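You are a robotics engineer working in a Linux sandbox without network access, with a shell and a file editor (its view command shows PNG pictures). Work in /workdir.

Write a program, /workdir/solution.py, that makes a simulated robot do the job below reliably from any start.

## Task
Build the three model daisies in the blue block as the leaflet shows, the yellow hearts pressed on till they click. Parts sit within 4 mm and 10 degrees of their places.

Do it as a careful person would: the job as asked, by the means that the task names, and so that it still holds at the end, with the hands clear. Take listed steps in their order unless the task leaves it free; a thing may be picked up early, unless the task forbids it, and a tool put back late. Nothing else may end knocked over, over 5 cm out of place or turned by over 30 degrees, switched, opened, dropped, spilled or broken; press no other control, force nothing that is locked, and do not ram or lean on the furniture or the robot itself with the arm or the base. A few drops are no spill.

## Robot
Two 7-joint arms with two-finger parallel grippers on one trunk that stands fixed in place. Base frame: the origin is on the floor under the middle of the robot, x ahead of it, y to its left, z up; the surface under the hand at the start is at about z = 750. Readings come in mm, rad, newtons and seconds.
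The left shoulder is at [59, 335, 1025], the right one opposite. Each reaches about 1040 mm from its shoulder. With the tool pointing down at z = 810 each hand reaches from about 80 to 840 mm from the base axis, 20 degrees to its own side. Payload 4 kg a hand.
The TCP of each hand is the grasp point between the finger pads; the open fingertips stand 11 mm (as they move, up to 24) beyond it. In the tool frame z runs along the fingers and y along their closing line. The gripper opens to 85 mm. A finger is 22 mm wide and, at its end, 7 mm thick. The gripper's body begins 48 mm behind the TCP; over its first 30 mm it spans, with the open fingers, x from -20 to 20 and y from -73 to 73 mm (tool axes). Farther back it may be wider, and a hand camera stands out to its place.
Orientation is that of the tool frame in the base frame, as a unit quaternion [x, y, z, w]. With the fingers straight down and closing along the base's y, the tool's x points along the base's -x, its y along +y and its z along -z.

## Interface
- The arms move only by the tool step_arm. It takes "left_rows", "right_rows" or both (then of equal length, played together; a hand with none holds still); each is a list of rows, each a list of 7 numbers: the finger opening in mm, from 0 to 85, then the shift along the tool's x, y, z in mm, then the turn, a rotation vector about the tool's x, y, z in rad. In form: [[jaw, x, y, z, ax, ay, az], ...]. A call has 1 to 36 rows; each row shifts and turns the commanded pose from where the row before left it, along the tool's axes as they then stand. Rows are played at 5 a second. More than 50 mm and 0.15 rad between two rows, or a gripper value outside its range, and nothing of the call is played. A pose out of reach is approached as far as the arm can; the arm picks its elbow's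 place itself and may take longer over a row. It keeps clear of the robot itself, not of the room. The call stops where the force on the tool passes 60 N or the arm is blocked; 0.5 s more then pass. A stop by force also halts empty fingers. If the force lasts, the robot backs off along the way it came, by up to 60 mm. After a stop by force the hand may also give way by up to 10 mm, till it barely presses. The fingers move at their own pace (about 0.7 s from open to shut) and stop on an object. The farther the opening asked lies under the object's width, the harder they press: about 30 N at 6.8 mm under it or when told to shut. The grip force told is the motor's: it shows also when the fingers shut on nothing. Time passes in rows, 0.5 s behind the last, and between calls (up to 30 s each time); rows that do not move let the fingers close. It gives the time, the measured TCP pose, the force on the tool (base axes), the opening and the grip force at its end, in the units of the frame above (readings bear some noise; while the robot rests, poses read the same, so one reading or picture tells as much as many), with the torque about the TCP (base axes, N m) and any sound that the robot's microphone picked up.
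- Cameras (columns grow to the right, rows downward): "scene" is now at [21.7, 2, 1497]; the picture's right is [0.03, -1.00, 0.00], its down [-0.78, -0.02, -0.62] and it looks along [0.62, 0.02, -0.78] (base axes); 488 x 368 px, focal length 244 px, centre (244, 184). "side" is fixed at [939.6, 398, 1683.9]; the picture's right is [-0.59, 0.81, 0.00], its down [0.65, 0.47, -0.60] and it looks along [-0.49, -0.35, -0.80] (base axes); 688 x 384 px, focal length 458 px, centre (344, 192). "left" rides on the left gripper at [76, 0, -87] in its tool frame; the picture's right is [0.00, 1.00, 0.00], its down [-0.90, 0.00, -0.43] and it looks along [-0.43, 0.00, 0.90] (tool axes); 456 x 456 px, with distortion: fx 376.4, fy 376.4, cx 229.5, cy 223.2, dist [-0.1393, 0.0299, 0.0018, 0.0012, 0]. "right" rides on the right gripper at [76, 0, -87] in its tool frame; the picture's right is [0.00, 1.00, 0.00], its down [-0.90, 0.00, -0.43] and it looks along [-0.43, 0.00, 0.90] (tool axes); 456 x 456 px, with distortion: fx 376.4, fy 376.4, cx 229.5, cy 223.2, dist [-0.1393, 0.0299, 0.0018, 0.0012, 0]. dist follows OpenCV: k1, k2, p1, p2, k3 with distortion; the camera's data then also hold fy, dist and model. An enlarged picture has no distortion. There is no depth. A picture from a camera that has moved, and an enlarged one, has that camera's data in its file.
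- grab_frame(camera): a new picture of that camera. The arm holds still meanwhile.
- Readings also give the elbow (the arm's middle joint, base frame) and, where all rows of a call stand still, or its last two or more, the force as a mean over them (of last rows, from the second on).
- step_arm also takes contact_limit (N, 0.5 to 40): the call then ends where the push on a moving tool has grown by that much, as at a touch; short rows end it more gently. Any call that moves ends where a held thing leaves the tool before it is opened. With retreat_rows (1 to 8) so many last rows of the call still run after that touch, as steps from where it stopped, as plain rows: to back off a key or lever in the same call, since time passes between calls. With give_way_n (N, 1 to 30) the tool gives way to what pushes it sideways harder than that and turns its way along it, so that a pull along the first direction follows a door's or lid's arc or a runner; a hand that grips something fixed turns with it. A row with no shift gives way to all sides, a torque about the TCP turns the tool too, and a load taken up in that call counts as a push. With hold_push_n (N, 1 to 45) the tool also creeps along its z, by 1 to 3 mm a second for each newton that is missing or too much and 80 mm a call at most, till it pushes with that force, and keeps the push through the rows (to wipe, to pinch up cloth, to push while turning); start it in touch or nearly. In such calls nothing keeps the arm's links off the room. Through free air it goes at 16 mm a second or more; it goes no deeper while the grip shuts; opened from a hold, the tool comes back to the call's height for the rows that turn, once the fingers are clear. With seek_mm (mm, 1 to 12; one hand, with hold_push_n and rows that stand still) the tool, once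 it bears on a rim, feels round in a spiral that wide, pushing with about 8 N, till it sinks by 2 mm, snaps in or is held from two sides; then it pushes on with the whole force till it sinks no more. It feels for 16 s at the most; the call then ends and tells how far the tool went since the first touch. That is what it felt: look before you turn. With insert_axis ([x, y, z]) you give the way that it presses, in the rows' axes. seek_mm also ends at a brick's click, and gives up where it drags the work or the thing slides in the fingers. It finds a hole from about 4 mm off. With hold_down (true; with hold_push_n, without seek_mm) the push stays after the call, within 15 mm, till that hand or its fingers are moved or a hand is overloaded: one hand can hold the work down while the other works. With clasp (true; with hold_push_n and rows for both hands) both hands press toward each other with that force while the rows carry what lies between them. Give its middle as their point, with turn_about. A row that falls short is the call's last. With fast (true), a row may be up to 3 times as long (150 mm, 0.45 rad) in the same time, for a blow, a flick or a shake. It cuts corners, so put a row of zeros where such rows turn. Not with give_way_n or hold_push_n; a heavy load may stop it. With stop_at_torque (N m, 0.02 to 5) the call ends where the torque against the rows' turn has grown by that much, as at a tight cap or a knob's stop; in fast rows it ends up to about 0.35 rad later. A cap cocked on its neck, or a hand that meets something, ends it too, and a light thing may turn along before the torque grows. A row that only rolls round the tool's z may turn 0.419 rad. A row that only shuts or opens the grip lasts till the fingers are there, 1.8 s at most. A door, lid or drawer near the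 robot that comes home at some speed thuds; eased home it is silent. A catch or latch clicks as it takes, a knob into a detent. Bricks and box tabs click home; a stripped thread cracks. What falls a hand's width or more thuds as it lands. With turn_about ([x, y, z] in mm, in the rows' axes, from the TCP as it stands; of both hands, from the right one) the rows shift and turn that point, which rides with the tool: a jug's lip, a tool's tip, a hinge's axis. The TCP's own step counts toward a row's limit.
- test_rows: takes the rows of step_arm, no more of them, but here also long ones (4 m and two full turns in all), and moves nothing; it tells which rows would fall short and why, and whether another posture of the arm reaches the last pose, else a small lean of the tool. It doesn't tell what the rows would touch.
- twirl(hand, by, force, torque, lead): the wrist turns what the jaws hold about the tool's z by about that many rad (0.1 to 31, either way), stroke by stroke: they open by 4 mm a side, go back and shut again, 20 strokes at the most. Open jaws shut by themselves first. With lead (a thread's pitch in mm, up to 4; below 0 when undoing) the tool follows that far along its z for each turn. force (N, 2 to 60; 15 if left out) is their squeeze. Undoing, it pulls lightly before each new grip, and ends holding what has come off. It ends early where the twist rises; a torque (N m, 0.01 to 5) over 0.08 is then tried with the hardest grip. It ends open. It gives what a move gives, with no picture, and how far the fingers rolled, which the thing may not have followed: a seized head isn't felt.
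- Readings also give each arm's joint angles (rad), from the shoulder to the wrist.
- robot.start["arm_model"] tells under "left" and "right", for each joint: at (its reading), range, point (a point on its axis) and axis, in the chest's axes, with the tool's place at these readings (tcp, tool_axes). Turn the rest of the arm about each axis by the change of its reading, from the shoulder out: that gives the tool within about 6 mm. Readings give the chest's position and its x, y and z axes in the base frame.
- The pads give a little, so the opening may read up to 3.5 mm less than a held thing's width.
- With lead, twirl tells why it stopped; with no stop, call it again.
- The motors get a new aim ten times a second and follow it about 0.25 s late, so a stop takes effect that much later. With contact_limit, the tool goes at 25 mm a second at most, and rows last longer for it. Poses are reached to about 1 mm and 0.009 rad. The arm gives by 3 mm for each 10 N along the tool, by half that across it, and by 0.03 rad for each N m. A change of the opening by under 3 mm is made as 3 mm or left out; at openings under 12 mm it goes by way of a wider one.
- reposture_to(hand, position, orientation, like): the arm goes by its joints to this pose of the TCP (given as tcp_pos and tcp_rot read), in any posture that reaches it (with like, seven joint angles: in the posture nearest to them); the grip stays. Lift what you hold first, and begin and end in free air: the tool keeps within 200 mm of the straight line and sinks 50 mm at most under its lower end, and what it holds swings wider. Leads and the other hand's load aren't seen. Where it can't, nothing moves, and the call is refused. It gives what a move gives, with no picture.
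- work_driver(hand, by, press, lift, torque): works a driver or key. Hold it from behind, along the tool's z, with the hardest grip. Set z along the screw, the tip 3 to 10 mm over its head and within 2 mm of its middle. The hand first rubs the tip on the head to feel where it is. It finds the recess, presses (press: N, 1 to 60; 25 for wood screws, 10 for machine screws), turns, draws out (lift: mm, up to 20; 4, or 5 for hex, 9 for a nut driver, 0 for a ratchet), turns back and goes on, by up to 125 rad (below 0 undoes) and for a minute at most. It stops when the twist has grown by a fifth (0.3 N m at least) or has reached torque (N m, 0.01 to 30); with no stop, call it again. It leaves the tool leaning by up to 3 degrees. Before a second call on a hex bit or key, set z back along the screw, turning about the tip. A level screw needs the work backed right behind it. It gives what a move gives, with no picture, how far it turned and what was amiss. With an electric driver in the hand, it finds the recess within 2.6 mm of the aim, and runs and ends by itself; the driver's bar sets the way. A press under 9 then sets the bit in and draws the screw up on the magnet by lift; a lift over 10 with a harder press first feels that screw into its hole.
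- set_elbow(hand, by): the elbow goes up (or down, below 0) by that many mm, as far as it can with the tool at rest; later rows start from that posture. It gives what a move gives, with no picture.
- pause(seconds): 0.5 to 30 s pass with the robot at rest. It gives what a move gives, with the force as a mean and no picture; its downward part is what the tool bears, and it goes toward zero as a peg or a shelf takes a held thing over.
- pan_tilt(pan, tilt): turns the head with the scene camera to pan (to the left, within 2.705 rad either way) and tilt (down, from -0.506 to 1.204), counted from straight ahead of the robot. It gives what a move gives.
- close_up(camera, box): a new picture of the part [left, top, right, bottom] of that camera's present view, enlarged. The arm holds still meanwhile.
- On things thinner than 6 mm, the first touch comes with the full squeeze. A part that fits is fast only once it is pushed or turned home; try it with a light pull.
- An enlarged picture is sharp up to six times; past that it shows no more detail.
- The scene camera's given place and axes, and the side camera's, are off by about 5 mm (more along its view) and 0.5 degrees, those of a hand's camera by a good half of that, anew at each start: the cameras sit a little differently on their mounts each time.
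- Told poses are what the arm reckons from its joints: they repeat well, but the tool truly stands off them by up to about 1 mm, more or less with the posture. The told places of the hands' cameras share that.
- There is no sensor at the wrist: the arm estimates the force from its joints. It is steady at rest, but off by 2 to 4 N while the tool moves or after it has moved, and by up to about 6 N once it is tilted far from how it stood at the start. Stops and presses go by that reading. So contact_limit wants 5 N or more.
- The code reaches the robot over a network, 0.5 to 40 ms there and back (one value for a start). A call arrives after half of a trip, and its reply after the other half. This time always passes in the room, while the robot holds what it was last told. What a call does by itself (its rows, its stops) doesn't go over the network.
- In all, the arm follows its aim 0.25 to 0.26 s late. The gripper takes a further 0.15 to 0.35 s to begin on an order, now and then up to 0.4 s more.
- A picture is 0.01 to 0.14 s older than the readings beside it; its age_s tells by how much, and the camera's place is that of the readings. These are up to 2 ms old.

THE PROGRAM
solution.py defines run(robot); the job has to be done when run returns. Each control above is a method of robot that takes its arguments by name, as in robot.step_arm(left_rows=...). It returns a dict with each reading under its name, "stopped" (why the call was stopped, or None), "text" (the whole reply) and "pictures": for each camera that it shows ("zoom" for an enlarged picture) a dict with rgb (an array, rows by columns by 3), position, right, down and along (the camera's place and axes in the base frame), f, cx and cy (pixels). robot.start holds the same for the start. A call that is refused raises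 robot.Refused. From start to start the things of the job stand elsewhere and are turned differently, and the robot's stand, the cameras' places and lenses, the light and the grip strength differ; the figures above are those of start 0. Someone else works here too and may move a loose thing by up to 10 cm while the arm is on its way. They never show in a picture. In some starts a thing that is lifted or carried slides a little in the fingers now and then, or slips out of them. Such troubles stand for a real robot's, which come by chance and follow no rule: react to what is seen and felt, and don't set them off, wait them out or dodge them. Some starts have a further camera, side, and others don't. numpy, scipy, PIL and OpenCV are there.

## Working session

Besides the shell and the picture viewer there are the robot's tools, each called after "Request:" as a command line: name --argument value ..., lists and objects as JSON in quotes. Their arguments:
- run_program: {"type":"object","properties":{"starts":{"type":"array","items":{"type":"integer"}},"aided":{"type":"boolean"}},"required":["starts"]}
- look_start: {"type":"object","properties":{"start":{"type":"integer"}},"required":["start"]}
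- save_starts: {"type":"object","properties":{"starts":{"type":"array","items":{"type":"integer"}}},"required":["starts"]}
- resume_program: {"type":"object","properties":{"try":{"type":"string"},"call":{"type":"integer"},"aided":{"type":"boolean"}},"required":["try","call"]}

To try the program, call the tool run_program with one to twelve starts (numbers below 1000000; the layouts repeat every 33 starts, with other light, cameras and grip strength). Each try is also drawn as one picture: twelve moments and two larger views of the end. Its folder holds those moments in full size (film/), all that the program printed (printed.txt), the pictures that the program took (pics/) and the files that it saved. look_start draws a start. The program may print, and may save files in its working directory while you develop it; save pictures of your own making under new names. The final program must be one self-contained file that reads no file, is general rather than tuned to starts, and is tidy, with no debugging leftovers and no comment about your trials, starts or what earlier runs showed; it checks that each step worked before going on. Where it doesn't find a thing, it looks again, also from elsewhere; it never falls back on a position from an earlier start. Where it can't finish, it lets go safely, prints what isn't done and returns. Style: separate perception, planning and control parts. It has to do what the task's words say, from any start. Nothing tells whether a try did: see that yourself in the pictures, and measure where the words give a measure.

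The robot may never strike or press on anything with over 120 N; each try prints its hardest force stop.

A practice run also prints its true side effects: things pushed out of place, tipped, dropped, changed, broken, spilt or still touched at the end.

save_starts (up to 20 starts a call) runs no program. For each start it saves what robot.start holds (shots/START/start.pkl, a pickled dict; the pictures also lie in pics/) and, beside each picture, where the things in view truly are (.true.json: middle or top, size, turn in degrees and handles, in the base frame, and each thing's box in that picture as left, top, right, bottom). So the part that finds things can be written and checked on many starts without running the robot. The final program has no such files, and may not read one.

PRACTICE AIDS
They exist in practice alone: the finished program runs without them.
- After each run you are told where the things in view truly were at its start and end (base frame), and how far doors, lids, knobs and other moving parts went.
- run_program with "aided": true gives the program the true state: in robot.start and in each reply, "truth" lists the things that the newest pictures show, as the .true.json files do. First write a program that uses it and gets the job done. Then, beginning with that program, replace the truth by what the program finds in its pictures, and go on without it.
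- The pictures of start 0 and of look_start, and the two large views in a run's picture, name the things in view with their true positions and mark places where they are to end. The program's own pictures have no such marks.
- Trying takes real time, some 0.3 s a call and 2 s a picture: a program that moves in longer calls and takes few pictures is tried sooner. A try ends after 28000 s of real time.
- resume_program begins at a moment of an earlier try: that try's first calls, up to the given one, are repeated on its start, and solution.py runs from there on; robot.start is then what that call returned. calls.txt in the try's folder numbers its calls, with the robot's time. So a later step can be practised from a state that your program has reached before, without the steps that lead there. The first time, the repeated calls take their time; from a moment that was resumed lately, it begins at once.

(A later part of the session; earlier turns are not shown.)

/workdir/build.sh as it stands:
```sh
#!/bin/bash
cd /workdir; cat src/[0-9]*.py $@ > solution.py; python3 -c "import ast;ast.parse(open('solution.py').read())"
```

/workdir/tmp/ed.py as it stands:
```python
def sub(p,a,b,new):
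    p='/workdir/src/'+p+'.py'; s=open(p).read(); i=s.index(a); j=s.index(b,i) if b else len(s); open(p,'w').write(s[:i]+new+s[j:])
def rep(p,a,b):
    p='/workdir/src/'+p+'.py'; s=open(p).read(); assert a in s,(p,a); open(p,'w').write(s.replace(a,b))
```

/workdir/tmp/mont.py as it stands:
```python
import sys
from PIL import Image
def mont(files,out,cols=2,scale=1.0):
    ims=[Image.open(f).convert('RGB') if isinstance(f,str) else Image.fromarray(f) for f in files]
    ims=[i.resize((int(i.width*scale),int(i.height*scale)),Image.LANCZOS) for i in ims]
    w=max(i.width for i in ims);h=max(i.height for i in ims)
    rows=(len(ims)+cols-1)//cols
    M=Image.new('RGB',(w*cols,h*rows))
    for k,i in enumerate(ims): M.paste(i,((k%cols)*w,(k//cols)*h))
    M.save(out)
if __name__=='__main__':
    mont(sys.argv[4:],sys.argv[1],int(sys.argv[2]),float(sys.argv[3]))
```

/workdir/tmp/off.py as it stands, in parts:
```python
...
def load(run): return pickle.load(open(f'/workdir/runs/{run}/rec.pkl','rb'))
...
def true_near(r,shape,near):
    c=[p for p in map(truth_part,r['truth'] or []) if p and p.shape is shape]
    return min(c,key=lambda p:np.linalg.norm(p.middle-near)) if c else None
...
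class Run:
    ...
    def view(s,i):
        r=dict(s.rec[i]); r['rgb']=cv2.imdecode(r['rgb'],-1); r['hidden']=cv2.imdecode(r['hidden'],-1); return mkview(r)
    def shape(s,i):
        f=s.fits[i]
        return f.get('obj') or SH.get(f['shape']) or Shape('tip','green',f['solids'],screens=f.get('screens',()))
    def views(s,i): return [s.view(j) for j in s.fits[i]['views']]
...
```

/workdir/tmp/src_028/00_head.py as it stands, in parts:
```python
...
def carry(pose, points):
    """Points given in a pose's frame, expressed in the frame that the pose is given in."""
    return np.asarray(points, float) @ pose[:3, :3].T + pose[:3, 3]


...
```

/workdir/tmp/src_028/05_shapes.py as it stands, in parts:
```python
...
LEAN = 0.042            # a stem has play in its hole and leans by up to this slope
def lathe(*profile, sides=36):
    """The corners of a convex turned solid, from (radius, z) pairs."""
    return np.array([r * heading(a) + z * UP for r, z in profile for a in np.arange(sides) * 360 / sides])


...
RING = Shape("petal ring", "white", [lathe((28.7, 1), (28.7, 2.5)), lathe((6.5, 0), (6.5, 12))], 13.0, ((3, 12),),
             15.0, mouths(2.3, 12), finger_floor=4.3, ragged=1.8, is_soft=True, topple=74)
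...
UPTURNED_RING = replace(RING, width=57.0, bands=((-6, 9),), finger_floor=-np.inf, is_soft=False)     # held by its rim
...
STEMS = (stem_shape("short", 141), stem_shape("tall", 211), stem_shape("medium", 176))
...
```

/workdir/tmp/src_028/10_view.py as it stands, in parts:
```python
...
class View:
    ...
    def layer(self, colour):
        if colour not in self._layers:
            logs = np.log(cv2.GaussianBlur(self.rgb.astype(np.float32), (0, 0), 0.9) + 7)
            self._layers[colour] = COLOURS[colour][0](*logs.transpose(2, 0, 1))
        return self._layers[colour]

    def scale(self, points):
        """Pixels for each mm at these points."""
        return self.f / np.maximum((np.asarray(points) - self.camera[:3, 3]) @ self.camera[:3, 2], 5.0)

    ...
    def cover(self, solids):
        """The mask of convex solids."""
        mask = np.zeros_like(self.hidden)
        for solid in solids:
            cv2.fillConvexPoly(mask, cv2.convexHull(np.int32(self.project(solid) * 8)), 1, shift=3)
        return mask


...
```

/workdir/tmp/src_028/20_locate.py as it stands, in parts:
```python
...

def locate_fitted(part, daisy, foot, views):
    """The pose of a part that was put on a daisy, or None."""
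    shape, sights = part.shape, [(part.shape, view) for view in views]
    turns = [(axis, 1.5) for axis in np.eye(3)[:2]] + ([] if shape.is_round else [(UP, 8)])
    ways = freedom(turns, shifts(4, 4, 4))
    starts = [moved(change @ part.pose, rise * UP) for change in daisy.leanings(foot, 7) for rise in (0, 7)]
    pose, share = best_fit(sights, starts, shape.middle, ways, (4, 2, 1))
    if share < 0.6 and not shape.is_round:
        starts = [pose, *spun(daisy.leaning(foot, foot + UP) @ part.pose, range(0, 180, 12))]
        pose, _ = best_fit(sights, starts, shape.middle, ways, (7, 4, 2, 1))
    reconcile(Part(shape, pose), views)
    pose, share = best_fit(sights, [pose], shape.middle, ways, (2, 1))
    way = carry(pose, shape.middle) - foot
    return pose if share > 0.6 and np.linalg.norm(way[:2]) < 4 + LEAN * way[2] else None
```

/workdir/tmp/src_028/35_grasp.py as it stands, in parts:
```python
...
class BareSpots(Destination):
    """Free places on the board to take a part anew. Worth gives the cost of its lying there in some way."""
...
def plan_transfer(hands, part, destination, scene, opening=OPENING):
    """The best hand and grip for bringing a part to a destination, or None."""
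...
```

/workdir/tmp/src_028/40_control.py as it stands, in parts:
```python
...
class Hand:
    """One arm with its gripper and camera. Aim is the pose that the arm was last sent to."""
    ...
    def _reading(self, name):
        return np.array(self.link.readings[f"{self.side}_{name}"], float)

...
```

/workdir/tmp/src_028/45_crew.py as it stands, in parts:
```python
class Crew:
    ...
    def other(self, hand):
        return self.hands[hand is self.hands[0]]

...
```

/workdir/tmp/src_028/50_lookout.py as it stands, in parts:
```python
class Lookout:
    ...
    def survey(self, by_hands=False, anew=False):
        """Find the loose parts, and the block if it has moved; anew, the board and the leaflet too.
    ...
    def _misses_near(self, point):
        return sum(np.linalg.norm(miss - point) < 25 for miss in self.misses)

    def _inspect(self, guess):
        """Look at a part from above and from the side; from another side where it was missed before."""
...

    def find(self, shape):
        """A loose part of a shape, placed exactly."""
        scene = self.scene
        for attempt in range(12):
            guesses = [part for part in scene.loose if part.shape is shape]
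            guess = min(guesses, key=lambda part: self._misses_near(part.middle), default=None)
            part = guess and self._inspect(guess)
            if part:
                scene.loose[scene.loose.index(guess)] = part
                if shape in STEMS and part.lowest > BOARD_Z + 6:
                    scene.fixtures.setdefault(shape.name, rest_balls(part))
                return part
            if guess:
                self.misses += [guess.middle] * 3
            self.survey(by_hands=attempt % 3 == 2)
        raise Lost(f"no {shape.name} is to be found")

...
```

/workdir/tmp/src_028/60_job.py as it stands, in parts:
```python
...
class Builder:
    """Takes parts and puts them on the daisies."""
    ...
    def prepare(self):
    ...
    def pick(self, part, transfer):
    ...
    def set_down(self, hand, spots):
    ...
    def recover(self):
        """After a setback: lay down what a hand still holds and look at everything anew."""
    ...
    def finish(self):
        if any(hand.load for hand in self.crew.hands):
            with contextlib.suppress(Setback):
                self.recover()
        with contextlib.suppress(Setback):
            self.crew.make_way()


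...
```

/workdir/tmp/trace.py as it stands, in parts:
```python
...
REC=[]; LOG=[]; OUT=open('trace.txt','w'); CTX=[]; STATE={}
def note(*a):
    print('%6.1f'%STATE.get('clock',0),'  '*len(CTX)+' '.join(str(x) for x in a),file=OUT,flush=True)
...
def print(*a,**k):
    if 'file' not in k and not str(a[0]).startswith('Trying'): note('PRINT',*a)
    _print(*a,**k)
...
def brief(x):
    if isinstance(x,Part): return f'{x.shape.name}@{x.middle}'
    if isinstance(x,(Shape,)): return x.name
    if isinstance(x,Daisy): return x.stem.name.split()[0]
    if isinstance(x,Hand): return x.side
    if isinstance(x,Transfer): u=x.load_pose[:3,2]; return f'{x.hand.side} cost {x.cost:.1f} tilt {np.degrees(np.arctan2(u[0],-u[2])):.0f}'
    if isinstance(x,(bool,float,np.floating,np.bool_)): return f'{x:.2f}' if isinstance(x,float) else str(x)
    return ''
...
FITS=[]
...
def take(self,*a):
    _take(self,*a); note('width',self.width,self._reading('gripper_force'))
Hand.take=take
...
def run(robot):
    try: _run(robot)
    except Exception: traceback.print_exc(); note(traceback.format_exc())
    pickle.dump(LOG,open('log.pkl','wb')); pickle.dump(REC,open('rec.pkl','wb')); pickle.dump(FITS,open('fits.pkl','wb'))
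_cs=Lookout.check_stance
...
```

View /workdir/tmp/show.png

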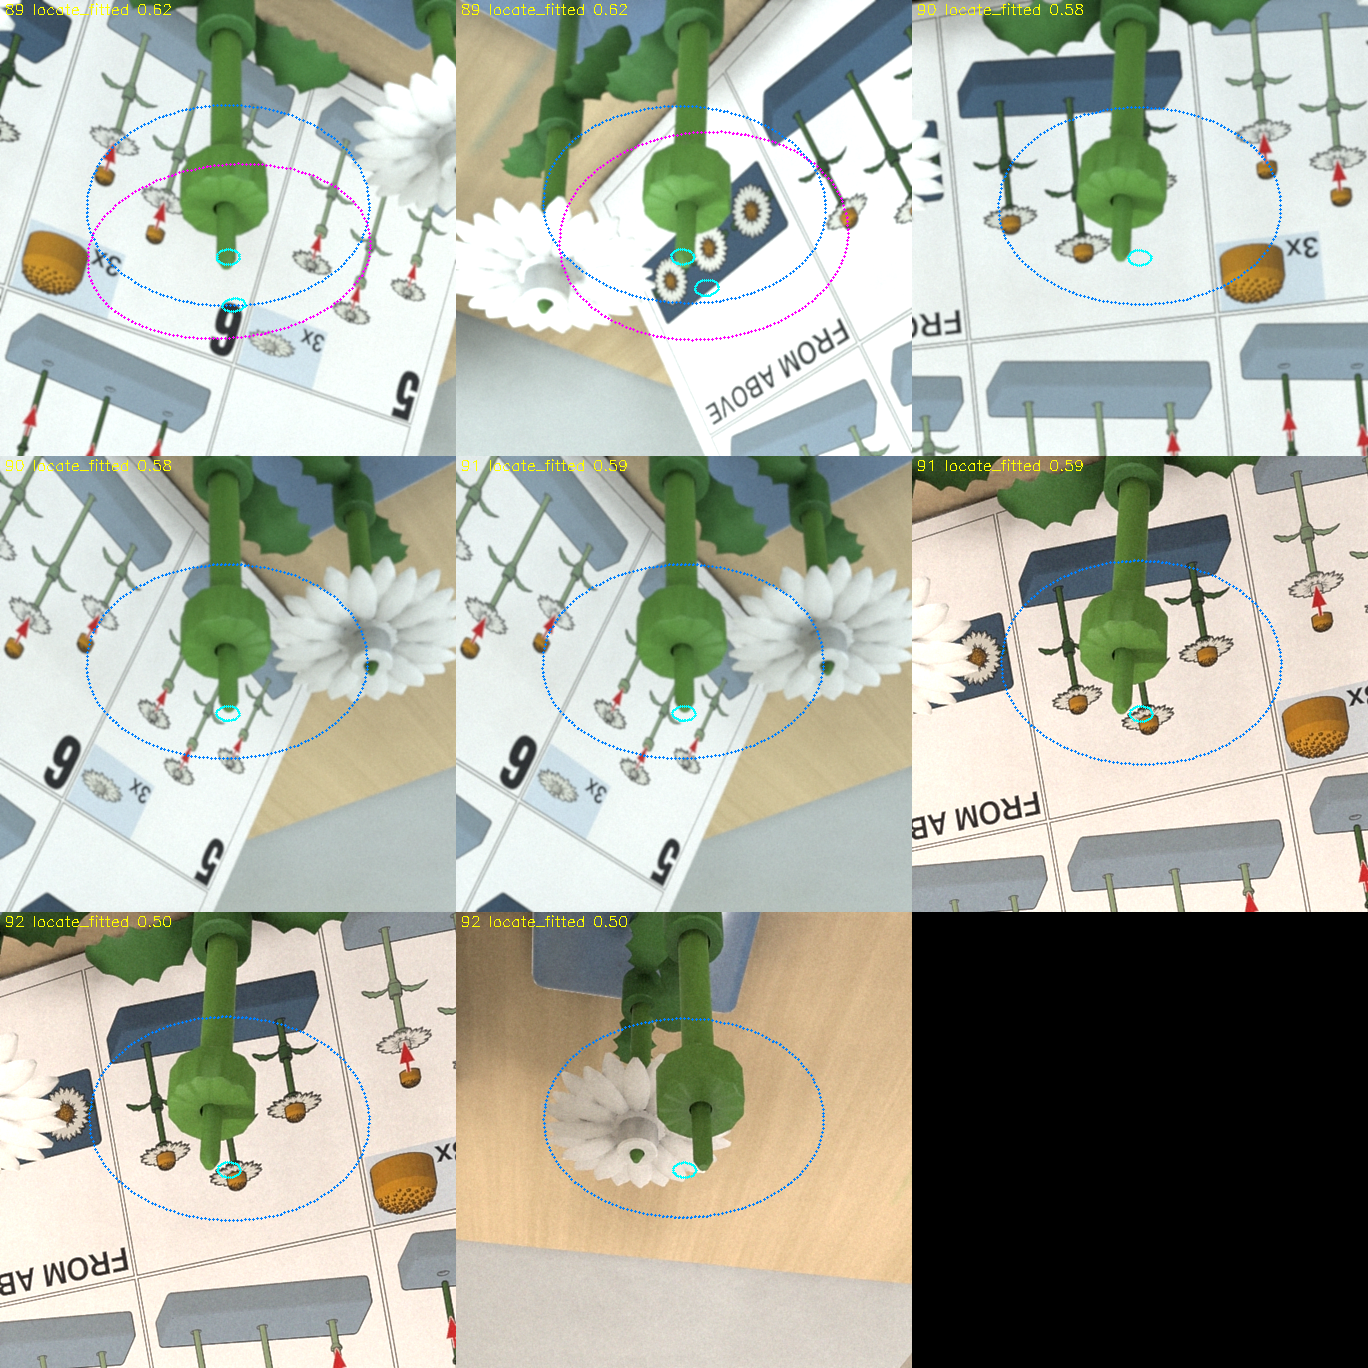

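```bash
cd /workdir && cat > tmp/e1.py <<'EOF'
exec(open('/workdir/tmp/ed.py').read())
rep('20_locate','''def locate_fitted(''','''def hides_calyx(pose, view):
    """Whether hardly any green shows where a ring is thought to sit; the leaflet's print can mimic its outline."""
    inside = view.cover([carry(pose, lathe((20, 1)))]) > view.hidden
    return (view.layer("green")[inside] > 0.2).sum() < 90 * view.scale(pose[:3, 3]) ** 2


def locate_fitted(''')
rep('20_locate','''    way = carry(pose, shape.middle) - foot
    return pose if share > 0.6 and np.linalg.norm(way[:2]) < 4 + LEAN * way[2] else None
''','''    if share < 0.6 or shape is RING and not all(hides_calyx(pose, view) for view in views):
        return None
    way = carry(pose, shape.middle) - foot
    return pose if np.linalg.norm(way[:2]) < 4 + LEAN * way[2] else None
''')
rep('50_lookout','''    def find(self, shape):''','''    def _inspect_neighbours(self, part):
        """Place what lies close round a part exactly, too."""
        def is_close(other):
            reach = 0 if other is part or other.shape in STEMS else other.shape.radius + 45
            return np.linalg.norm(other.middle - part.middle) < reach

        placed = [self._inspect(other) if is_close(other) else other for other in self.scene.loose]
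        self.scene.loose = [other for other in placed if other]

    def find(self, shape):''')
rep('50_lookout','''            part = guess and self._inspect(guess)
''','''            if guess and self._misses_near(guess.middle):
                self._inspect_neighbours(guess)
            part = guess and self._inspect(guess)
''')
EOF
python3 tmp/e1.py
cat > tmp/t8.py <<'EOF'
exec(open('/workdir/tmp/off.py').read())
import os
res=[]
for run in sorted(os.path.basename(d) for d in glob.glob('runs/02[378]_*')):
    R=Run(run)
    for i,f in enumerate(R.fits):
        if f['name']=='locate_fitted' and f['shape']=='petal ring':
            pose=f['after'] if f['after'] is not None else f['before']
            t=true_near(R.rec[f['views'][0]],RING,pose[:3,3]); err=np.linalg.norm(t.middle-carry(pose,RING.middle)) if t else 999
            a=[(v.layer("green")[v.cover([carry(pose, lathe((20, 1)))]) > v.hidden] > 0.2).sum()/v.scale(pose[:3,3])**2 for v in R.views(i)]
            res.append((err<15,round(f['shares'][-1],2),round(max(a)),round(min(a))))
print('true: share',sorted(r[1] for r in res if r[0])[:8],'green',sorted(r[2] for r in res if r[0])[-8:],len(res))
print('false',[(float(r[1]),r[2],r[3]) for r in res if not r[0]])
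for n in ('leaf pair','calyx','heart','short stem','medium stem','tall stem'):
  T,F=[],[]
  for run in sorted(os.path.basename(d) for d in glob.glob('runs/02[378]_*')):
    for l in open(f'runs/{run}/fits.pkl','rb'),:
        for f in pickle.load(l):
            if f['name']=='locate_fitted' and f['shape']==n: (T if f['after'] is not None else F).append(round(float(f['shares'][-1]),2))
  print(n,sorted(T)[:6],sorted(F)[-6:])
EOF
python3 tmp/t8.py
cat > tmp/dev6.py <<'EOF'

_take2=Hand.take
def take(self,shape,lp):
    _sj=self.set_jaw
    def sj(o): _sj(o); note('jaw',o,self.width,self._reading('gripper_force'))
    self.set_jaw=sj
    try: _take2(self,shape,lp)
    finally: del self.set_jaw
Hand.take=take
def run(robot):
  try:
    b=Builder(robot); b.prepare(); sc=b.scene
    def tilts(): note('TRUE',[(t['centre'],t['tilt']) for t in STATE['truth'] if 'ring' in t['name']])
    for k in range(4):
      try:
        part=b.lookout.find(RING); later=copy.copy(sc); later.loose=[p for p in sc.loose if p is not part]
        if part.tilt>90:
            part.shape=UPTURNED_RING; spots=BareSpots(later,part.shape,lambda p:0.0 if p.tilt<10 else np.inf)
        else: spots=BareSpots(later,part.shape,lambda p:0.0 if p.tilt>170 else np.inf)
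        tr=plan_transfer(b.crew.hands,part,spots,sc); note('FLIP',part.tilt,tr and brief(tr))
        b.pick(part,tr); b.set_down(tr.hand,spots); here=sc.loose[-1].middle
        b.lookout.survey(); tilts(); sc.loose.sort(key=lambda p:np.linalg.norm(p.middle-here))
      except Setback: b.recover(); tilts()
    b.finish()
  except Exception: traceback.print_exc(); note(traceback.format_exc())
  pickle.dump(LOG,open('log.pkl','wb')); pickle.dump(REC,open('rec.pkl','wb')); pickle.dump(FITS,open('fits.pkl','wb'))
EOF
./build.sh tmp/trace.py tmp/dev6.py
```

```text
true: share [np.float64(0.67), np.float64(0.67), np.float64(0.68), np.float64(0.68), np.float64(0.68), np.float64(0.7), np.float64(0.7), np.float64(0.7)] green [14, 14, 14, 14, 14, 15, 15, 15] 70
false [(0.62, 291, 252), (0.47, 307, 303), (0.53, 312, 303), (0.54, 314, 312), (0.62, 216, 135), (0.58, 310, 287), (0.59, 300, 287), (0.5, 300, 274)]
leaf pair [0.6, 0.61, 0.62, 0.63, 0.64, 0.67] [0.06, 0.07, 0.1, 0.56]
calyx [0.77, 0.79, 0.81, 0.81, 0.81, 0.82] [0.17, 0.18, 0.29]
heart [0.75, 0.75, 0.81, 0.84, 0.86, 0.87] [0.04, 0.04, 0.08]
short stem [0.7, 0.71, 0.74, 0.76, 0.77, 0.78] []
medium stem [0.81, 0.82, 0.83, 0.85, 0.86, 0.86] []
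tall stem [0.83, 0.83, 0.83, 0.83, 0.85, 0.85] []
```

Request:
run_program --starts '[8,1]' --aided true

```text
start 8: the program ran to its end; ended at 206 s after 132 calls; force stops 0; side effects: none; picture: runs/029_start8/film.png
truly, at the start (base frame, mm): stoneware flower block middle [495.0, 20.0, 779.0], turned -90.0 degrees; short daisy stem middle [304.0, -13.0, 778.0], turned 0.0 degrees; daisy leaf pair middle [263.0, 248.0, 769.0], turned -146.0 degrees; daisy calyx middle [549.0, 339.0, 768.0], turned 91.0 degrees; daisy petal ring middle [292.0, -143.0, 768.0], turned -26.0 degrees; tall daisy stem middle [394.0, 22.0, 778.0], turned 0.0 degrees; daisy leaf pair middle [420.0, 346.0, 769.0], turned -33.0 degrees; daisy calyx middle [447.0, 205.0, 768.0], turned 38.0 degrees; daisy petal ring middle [410.0, -165.0, 768.0], turned -90.0 degrees; medium daisy stem middle [349.0, 4.0, 778.0], turned 0.0 degrees; daisy leaf pair middle [523.0, 275.0, 769.0], turned 84.0 degrees; daisy calyx middle [341.0, 138.0, 768.0], turned 156.0 degrees; daisy petal ring middle [519.0, -184.0, 768.0], turned 26.0 degrees; daisy heart middle [360.0, -312.0, 770.0], turned -20.0 degrees; daisy heart middle [466.0, -273.0, 770.0], turned -123.0 degrees; daisy heart middle [435.0, -316.0, 770.0], turned -4.0 degrees
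truly, at the end (base frame, mm): stoneware flower block middle [495.0, 20.0, 779.0], turned -90.0 degrees; short daisy stem middle [304.0, -14.0, 778.0], turned 0.0 degrees; daisy leaf pair middle [263.0, 248.0, 769.0], turned -146.0 degrees; daisy calyx middle [549.0, 339.0, 768.0], turned 91.0 degrees; daisy petal ring middle [292.0, -143.0, 768.0], turned -26.0 degrees; tall daisy stem middle [394.0, 22.0, 778.0], turned 0.0 degrees; daisy leaf pair middle [420.0, 346.0, 769.0], turned -33.0 degrees; daisy calyx middle [447.0, 205.0, 768.0], turned 38.0 degrees; daisy petal ring middle [410.0, -165.0, 768.0], turned -90.0 degrees; medium daisy stem middle [349.0, 4.0, 778.0], turned 0.0 degrees; daisy leaf pair middle [523.0, 275.0, 769.0], turned 84.0 degrees; daisy calyx middle [341.0, 138.0, 768.0], turned 156.0 degrees; daisy petal ring middle [322.0, 310.0, 768.0], turned 84.0 degrees; daisy heart middle [360.0, -312.0, 770.0], turned -20.0 degrees; daisy heart middle [466.0, -273.0, 770.0], turned -123.0 degrees; daisy heart middle [435.0, -316.0, 770.0], turned -4.0 degrees

start 1: the program ran to its end; ended at 230 s after 143 calls; force stops 0; side effects: none; picture: runs/029_start1/film.png
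truly, at the start (base frame, mm): stoneware flower block middle [645.0, 20.0, 779.0], turned -90.0 degrees; short daisy stem middle [454.0, -13.0, 778.0], turned 0.0 degrees; daisy leaf pair middle [531.0, 324.0, 769.0], turned 176.0 degrees; daisy calyx middle [574.0, 173.0, 768.0], turned 57.0 degrees; daisy petal ring middle [445.0, -185.0, 768.0], turned 66.0 degrees; tall daisy stem middle [544.0, 22.0, 778.0], turned 0.0 degrees; daisy leaf pair middle [477.0, 143.0, 769.0], turned 83.0 degrees; daisy calyx middle [591.0, 233.0, 768.0], turned -64.0 degrees; daisy petal ring middle [560.0, -165.0, 768.0], turned -90.0 degrees; medium daisy stem middle [499.0, 4.0, 778.0], turned 0.0 degrees; daisy leaf pair middle [649.0, 354.0, 769.0], turned -170.0 degrees; daisy calyx middle [656.0, 236.0, 768.0], turned 77.0 degrees; daisy petal ring middle [726.0, -242.0, 768.0], turned 171.0 degrees; daisy heart middle [575.0, -279.0, 770.0], turned -128.0 degrees; daisy heart middle [429.0, -304.0, 770.0], turned -120.0 degrees; daisy heart middle [478.0, -304.0, 770.0], turned -87.0 degrees
truly, at the end (base frame, mm): stoneware flower block middle [645.0, 20.0, 779.0], turned -90.0 degrees; short daisy stem middle [454.0, -13.0, 778.0], turned 0.0 degrees; daisy leaf pair middle [531.0, 324.0, 769.0], turned 176.0 degrees; daisy calyx middle [574.0, 173.0, 768.0], turned 57.0 degrees; daisy petal ring middle [445.0, -185.0, 768.0], turned 66.0 degrees; tall daisy stem middle [544.0, 22.0, 778.0], turned 0.0 degrees; daisy leaf pair middle [477.0, 143.0, 769.0], turned 83.0 degrees; daisy calyx middle [591.0, 233.0, 768.0], turned -64.0 degrees; daisy petal ring middle [560.0, -165.0, 768.0], turned -90.0 degrees; medium daisy stem middle [499.0, 4.0, 778.0], turned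 0.0 degrees; daisy leaf pair middle [649.0, 354.0, 769.0], turned -170.0 degrees; daisy calyx middle [656.0, 236.0, 768.0], turned 77.0 degrees; daisy petal ring middle [476.0, 239.0, 768.0], turned 132.0 degrees; daisy heart middle [575.0, -279.0, 770.0], turned -128.0 degrees; daisy heart middle [429.0, -304.0, 770.0], turned -120.0 degrees; daisy heart middle [478.0, -304.0, 770.0], turned -87.0 degrees
```

```bash
cd /workdir; cat tmp/tr.sh; ls; ls runs 2>/dev/null | tail -20; tmp/tr.sh 029_start8 | grep "FLIP\|TRUE\|jaw\|SETBACK" | head -80
```

```text
#!/bin/bash
# tr.sh RUN [from] [to]: compact trace
sed 's/  */ /g; s/\[ /[/g; s/ \]/]/g; s/locate_//; s/ttilt /t/' /workdir/runs/$1/trace.txt | grep -v "spotted\|mount\|calibrate\|_inspect\|-> True" | awk -v a=${2:-0} -v b=${3:-99999} '$1>=a && $1<=b' | cut -c1-130
build.sh
pics
runs
shots
solution.py
src
start0
tmp
024_start4
025_start4
026_start4
027_start1
027_start11
027_start13
027_start17
027_start18
027_start2
027_start5
027_start7
028_start10
028_start12
028_start15
028_start17
028_start18
028_start19
028_start8
029_start1
029_start8
 52.9 FLIP 0.0 left cost 14.5 tilt 52
 74.8 jaw 11.0 11.9 2.7
 94.1 TRUE [([292.0, -143.0, 768.0], 0), ([410.0, -165.0, 768.0], 0), ([360.0, 199.0, 768.0], 180)]
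 103.8 FLIP 180.0 left cost 20.1 tilt 135
 117.6 jaw 50.0 51.9 5.6
 138.5 TRUE [([292.0, -143.0, 768.0], 0), ([410.0, -165.0, 768.0], 0), ([370.0, 253.0, 768.0], 0)]
 148.6 FLIP 0.0 left cost 14.6 tilt 52
 164.2 jaw 11.0 11.9 2.7
 181.3 TRUE [([292.0, -143.0, 768.0], 0), ([410.0, -165.0, 768.0], 0), ([382.0, 238.0, 768.0], 180)]
 190.6 FLIP 180.0 left cost 20.1 tilt 135
 198.1 SETBACK the petal ring isn't where it was
 205.9 TRUE [([292.0, -143.0, 768.0], 0), ([410.0, -165.0, 768.0], 0), ([322.0, 310.0, 768.0], 180)]
```

```bash
cd /workdir; cat tmp/dev6.py; wc -l src/*.py
```

```text
_take2=Hand.take
def take(self,shape,lp):
    _sj=self.set_jaw
    def sj(o): _sj(o); note('jaw',o,self.width,self._reading('gripper_force'))
    self.set_jaw=sj
    try: _take2(self,shape,lp)
    finally: del self.set_jaw
Hand.take=take
def run(robot):
  try:
    b=Builder(robot); b.prepare(); sc=b.scene
    def tilts(): note('TRUE',[(t['centre'],t['tilt']) for t in STATE['truth'] if 'ring' in t['name']])
    for k in range(4):
      try:
        part=b.lookout.find(RING); later=copy.copy(sc); later.loose=[p for p in sc.loose if p is not part]
        if part.tilt>90:
            part.shape=UPTURNED_RING; spots=BareSpots(later,part.shape,lambda p:0.0 if p.tilt<10 else np.inf)
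        else: spots=BareSpots(later,part.shape,lambda p:0.0 if p.tilt>170 else np.inf)
        tr=plan_transfer(b.crew.hands,part,spots,sc); note('FLIP',part.tilt,tr and brief(tr))
        b.pick(part,tr); b.set_down(tr.hand,spots); here=sc.loose[-1].middle
        b.lookout.survey(); tilts(); sc.loose.sort(key=lambda p:np.linalg.norm(p.middle-here))
      except Setback: b.recover(); tilts()
    b.finish()
  except Exception: traceback.print_exc(); note(traceback.format_exc())
  pickle.dump(LOG,open('log.pkl','wb')); pickle.dump(REC,open('rec.pkl','wb')); pickle.dump(FITS,open('fits.pkl','wb'))
   117 src/00_head.py
   250 src/05_shapes.py
   180 src/10_view.py
   169 src/15_survey.py
   194 src/20_locate.py
   237 src/30_plan.py
   307 src/35_grasp.py
   201 src/40_control.py
    80 src/45_crew.py
   235 src/50_lookout.py
   284 src/60_job.py
  2254 total
```

```bash
cd /workdir; tmp/tr.sh 029_start8 185 230 | head -60; echo ------; tmp/tr.sh 029_start1 | grep "FLIP\|TRUE\|jaw\|SETBACK" | head -80
```

```text
 190.6 part s 1.04 1.04 d [-4.1 -2.6 0.] turn 180.0 tilt 180.0 | err [-0.1 -0.6 0.] t180 [13]
 190.6 FLIP 180.0 left cost 20.1 tilt 135
 190.6 pick petal ring@[381.9 237.4 768.] left cost 20.1 tilt 135 
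 198.1 relocate s 0.04 NONE [14]
 198.1 SETBACK the petal ring isn't where it was
 198.1 recover 
 198.1 survey 
 205.9 TRUE [([292.0, -143.0, 768.0], 0), ([410.0, -165.0, 768.0], 0), ([322.0, 310.0, 768.0], 180)]
------
 52.9 FLIP 0.0 left cost 14.2 tilt 52
 72.7 jaw 11.0 12.0 2.3
 93.6 TRUE [([445.0, -185.0, 768.0], 0), ([560.0, -165.0, 768.0], 0), ([491.0, 262.0, 768.0], 180)]
 101.8 FLIP 180.0 left cost 19.4 tilt 135
 117.4 jaw 50.0 52.5 5.4
 137.2 TRUE [([445.0, -185.0, 768.0], 0), ([560.0, -165.0, 768.0], 0), ([495.0, 270.0, 768.0], 0)]
 145.4 FLIP 0.0 left cost 14.3 tilt 52
 159.5 jaw 11.0 12.0 2.5
 180.6 TRUE [([445.0, -185.0, 768.0], 0), ([560.0, -165.0, 768.0], 0), ([497.0, 261.0, 768.0], 180)]
 189.1 FLIP 180.0 left cost 19.4 tilt 135
 205.1 jaw 50.0 52.5 5.5
 229.7 TRUE [([445.0, -185.0, 768.0], 0), ([560.0, -165.0, 768.0], 0), ([476.0, 239.0, 768.0], 0)]
```

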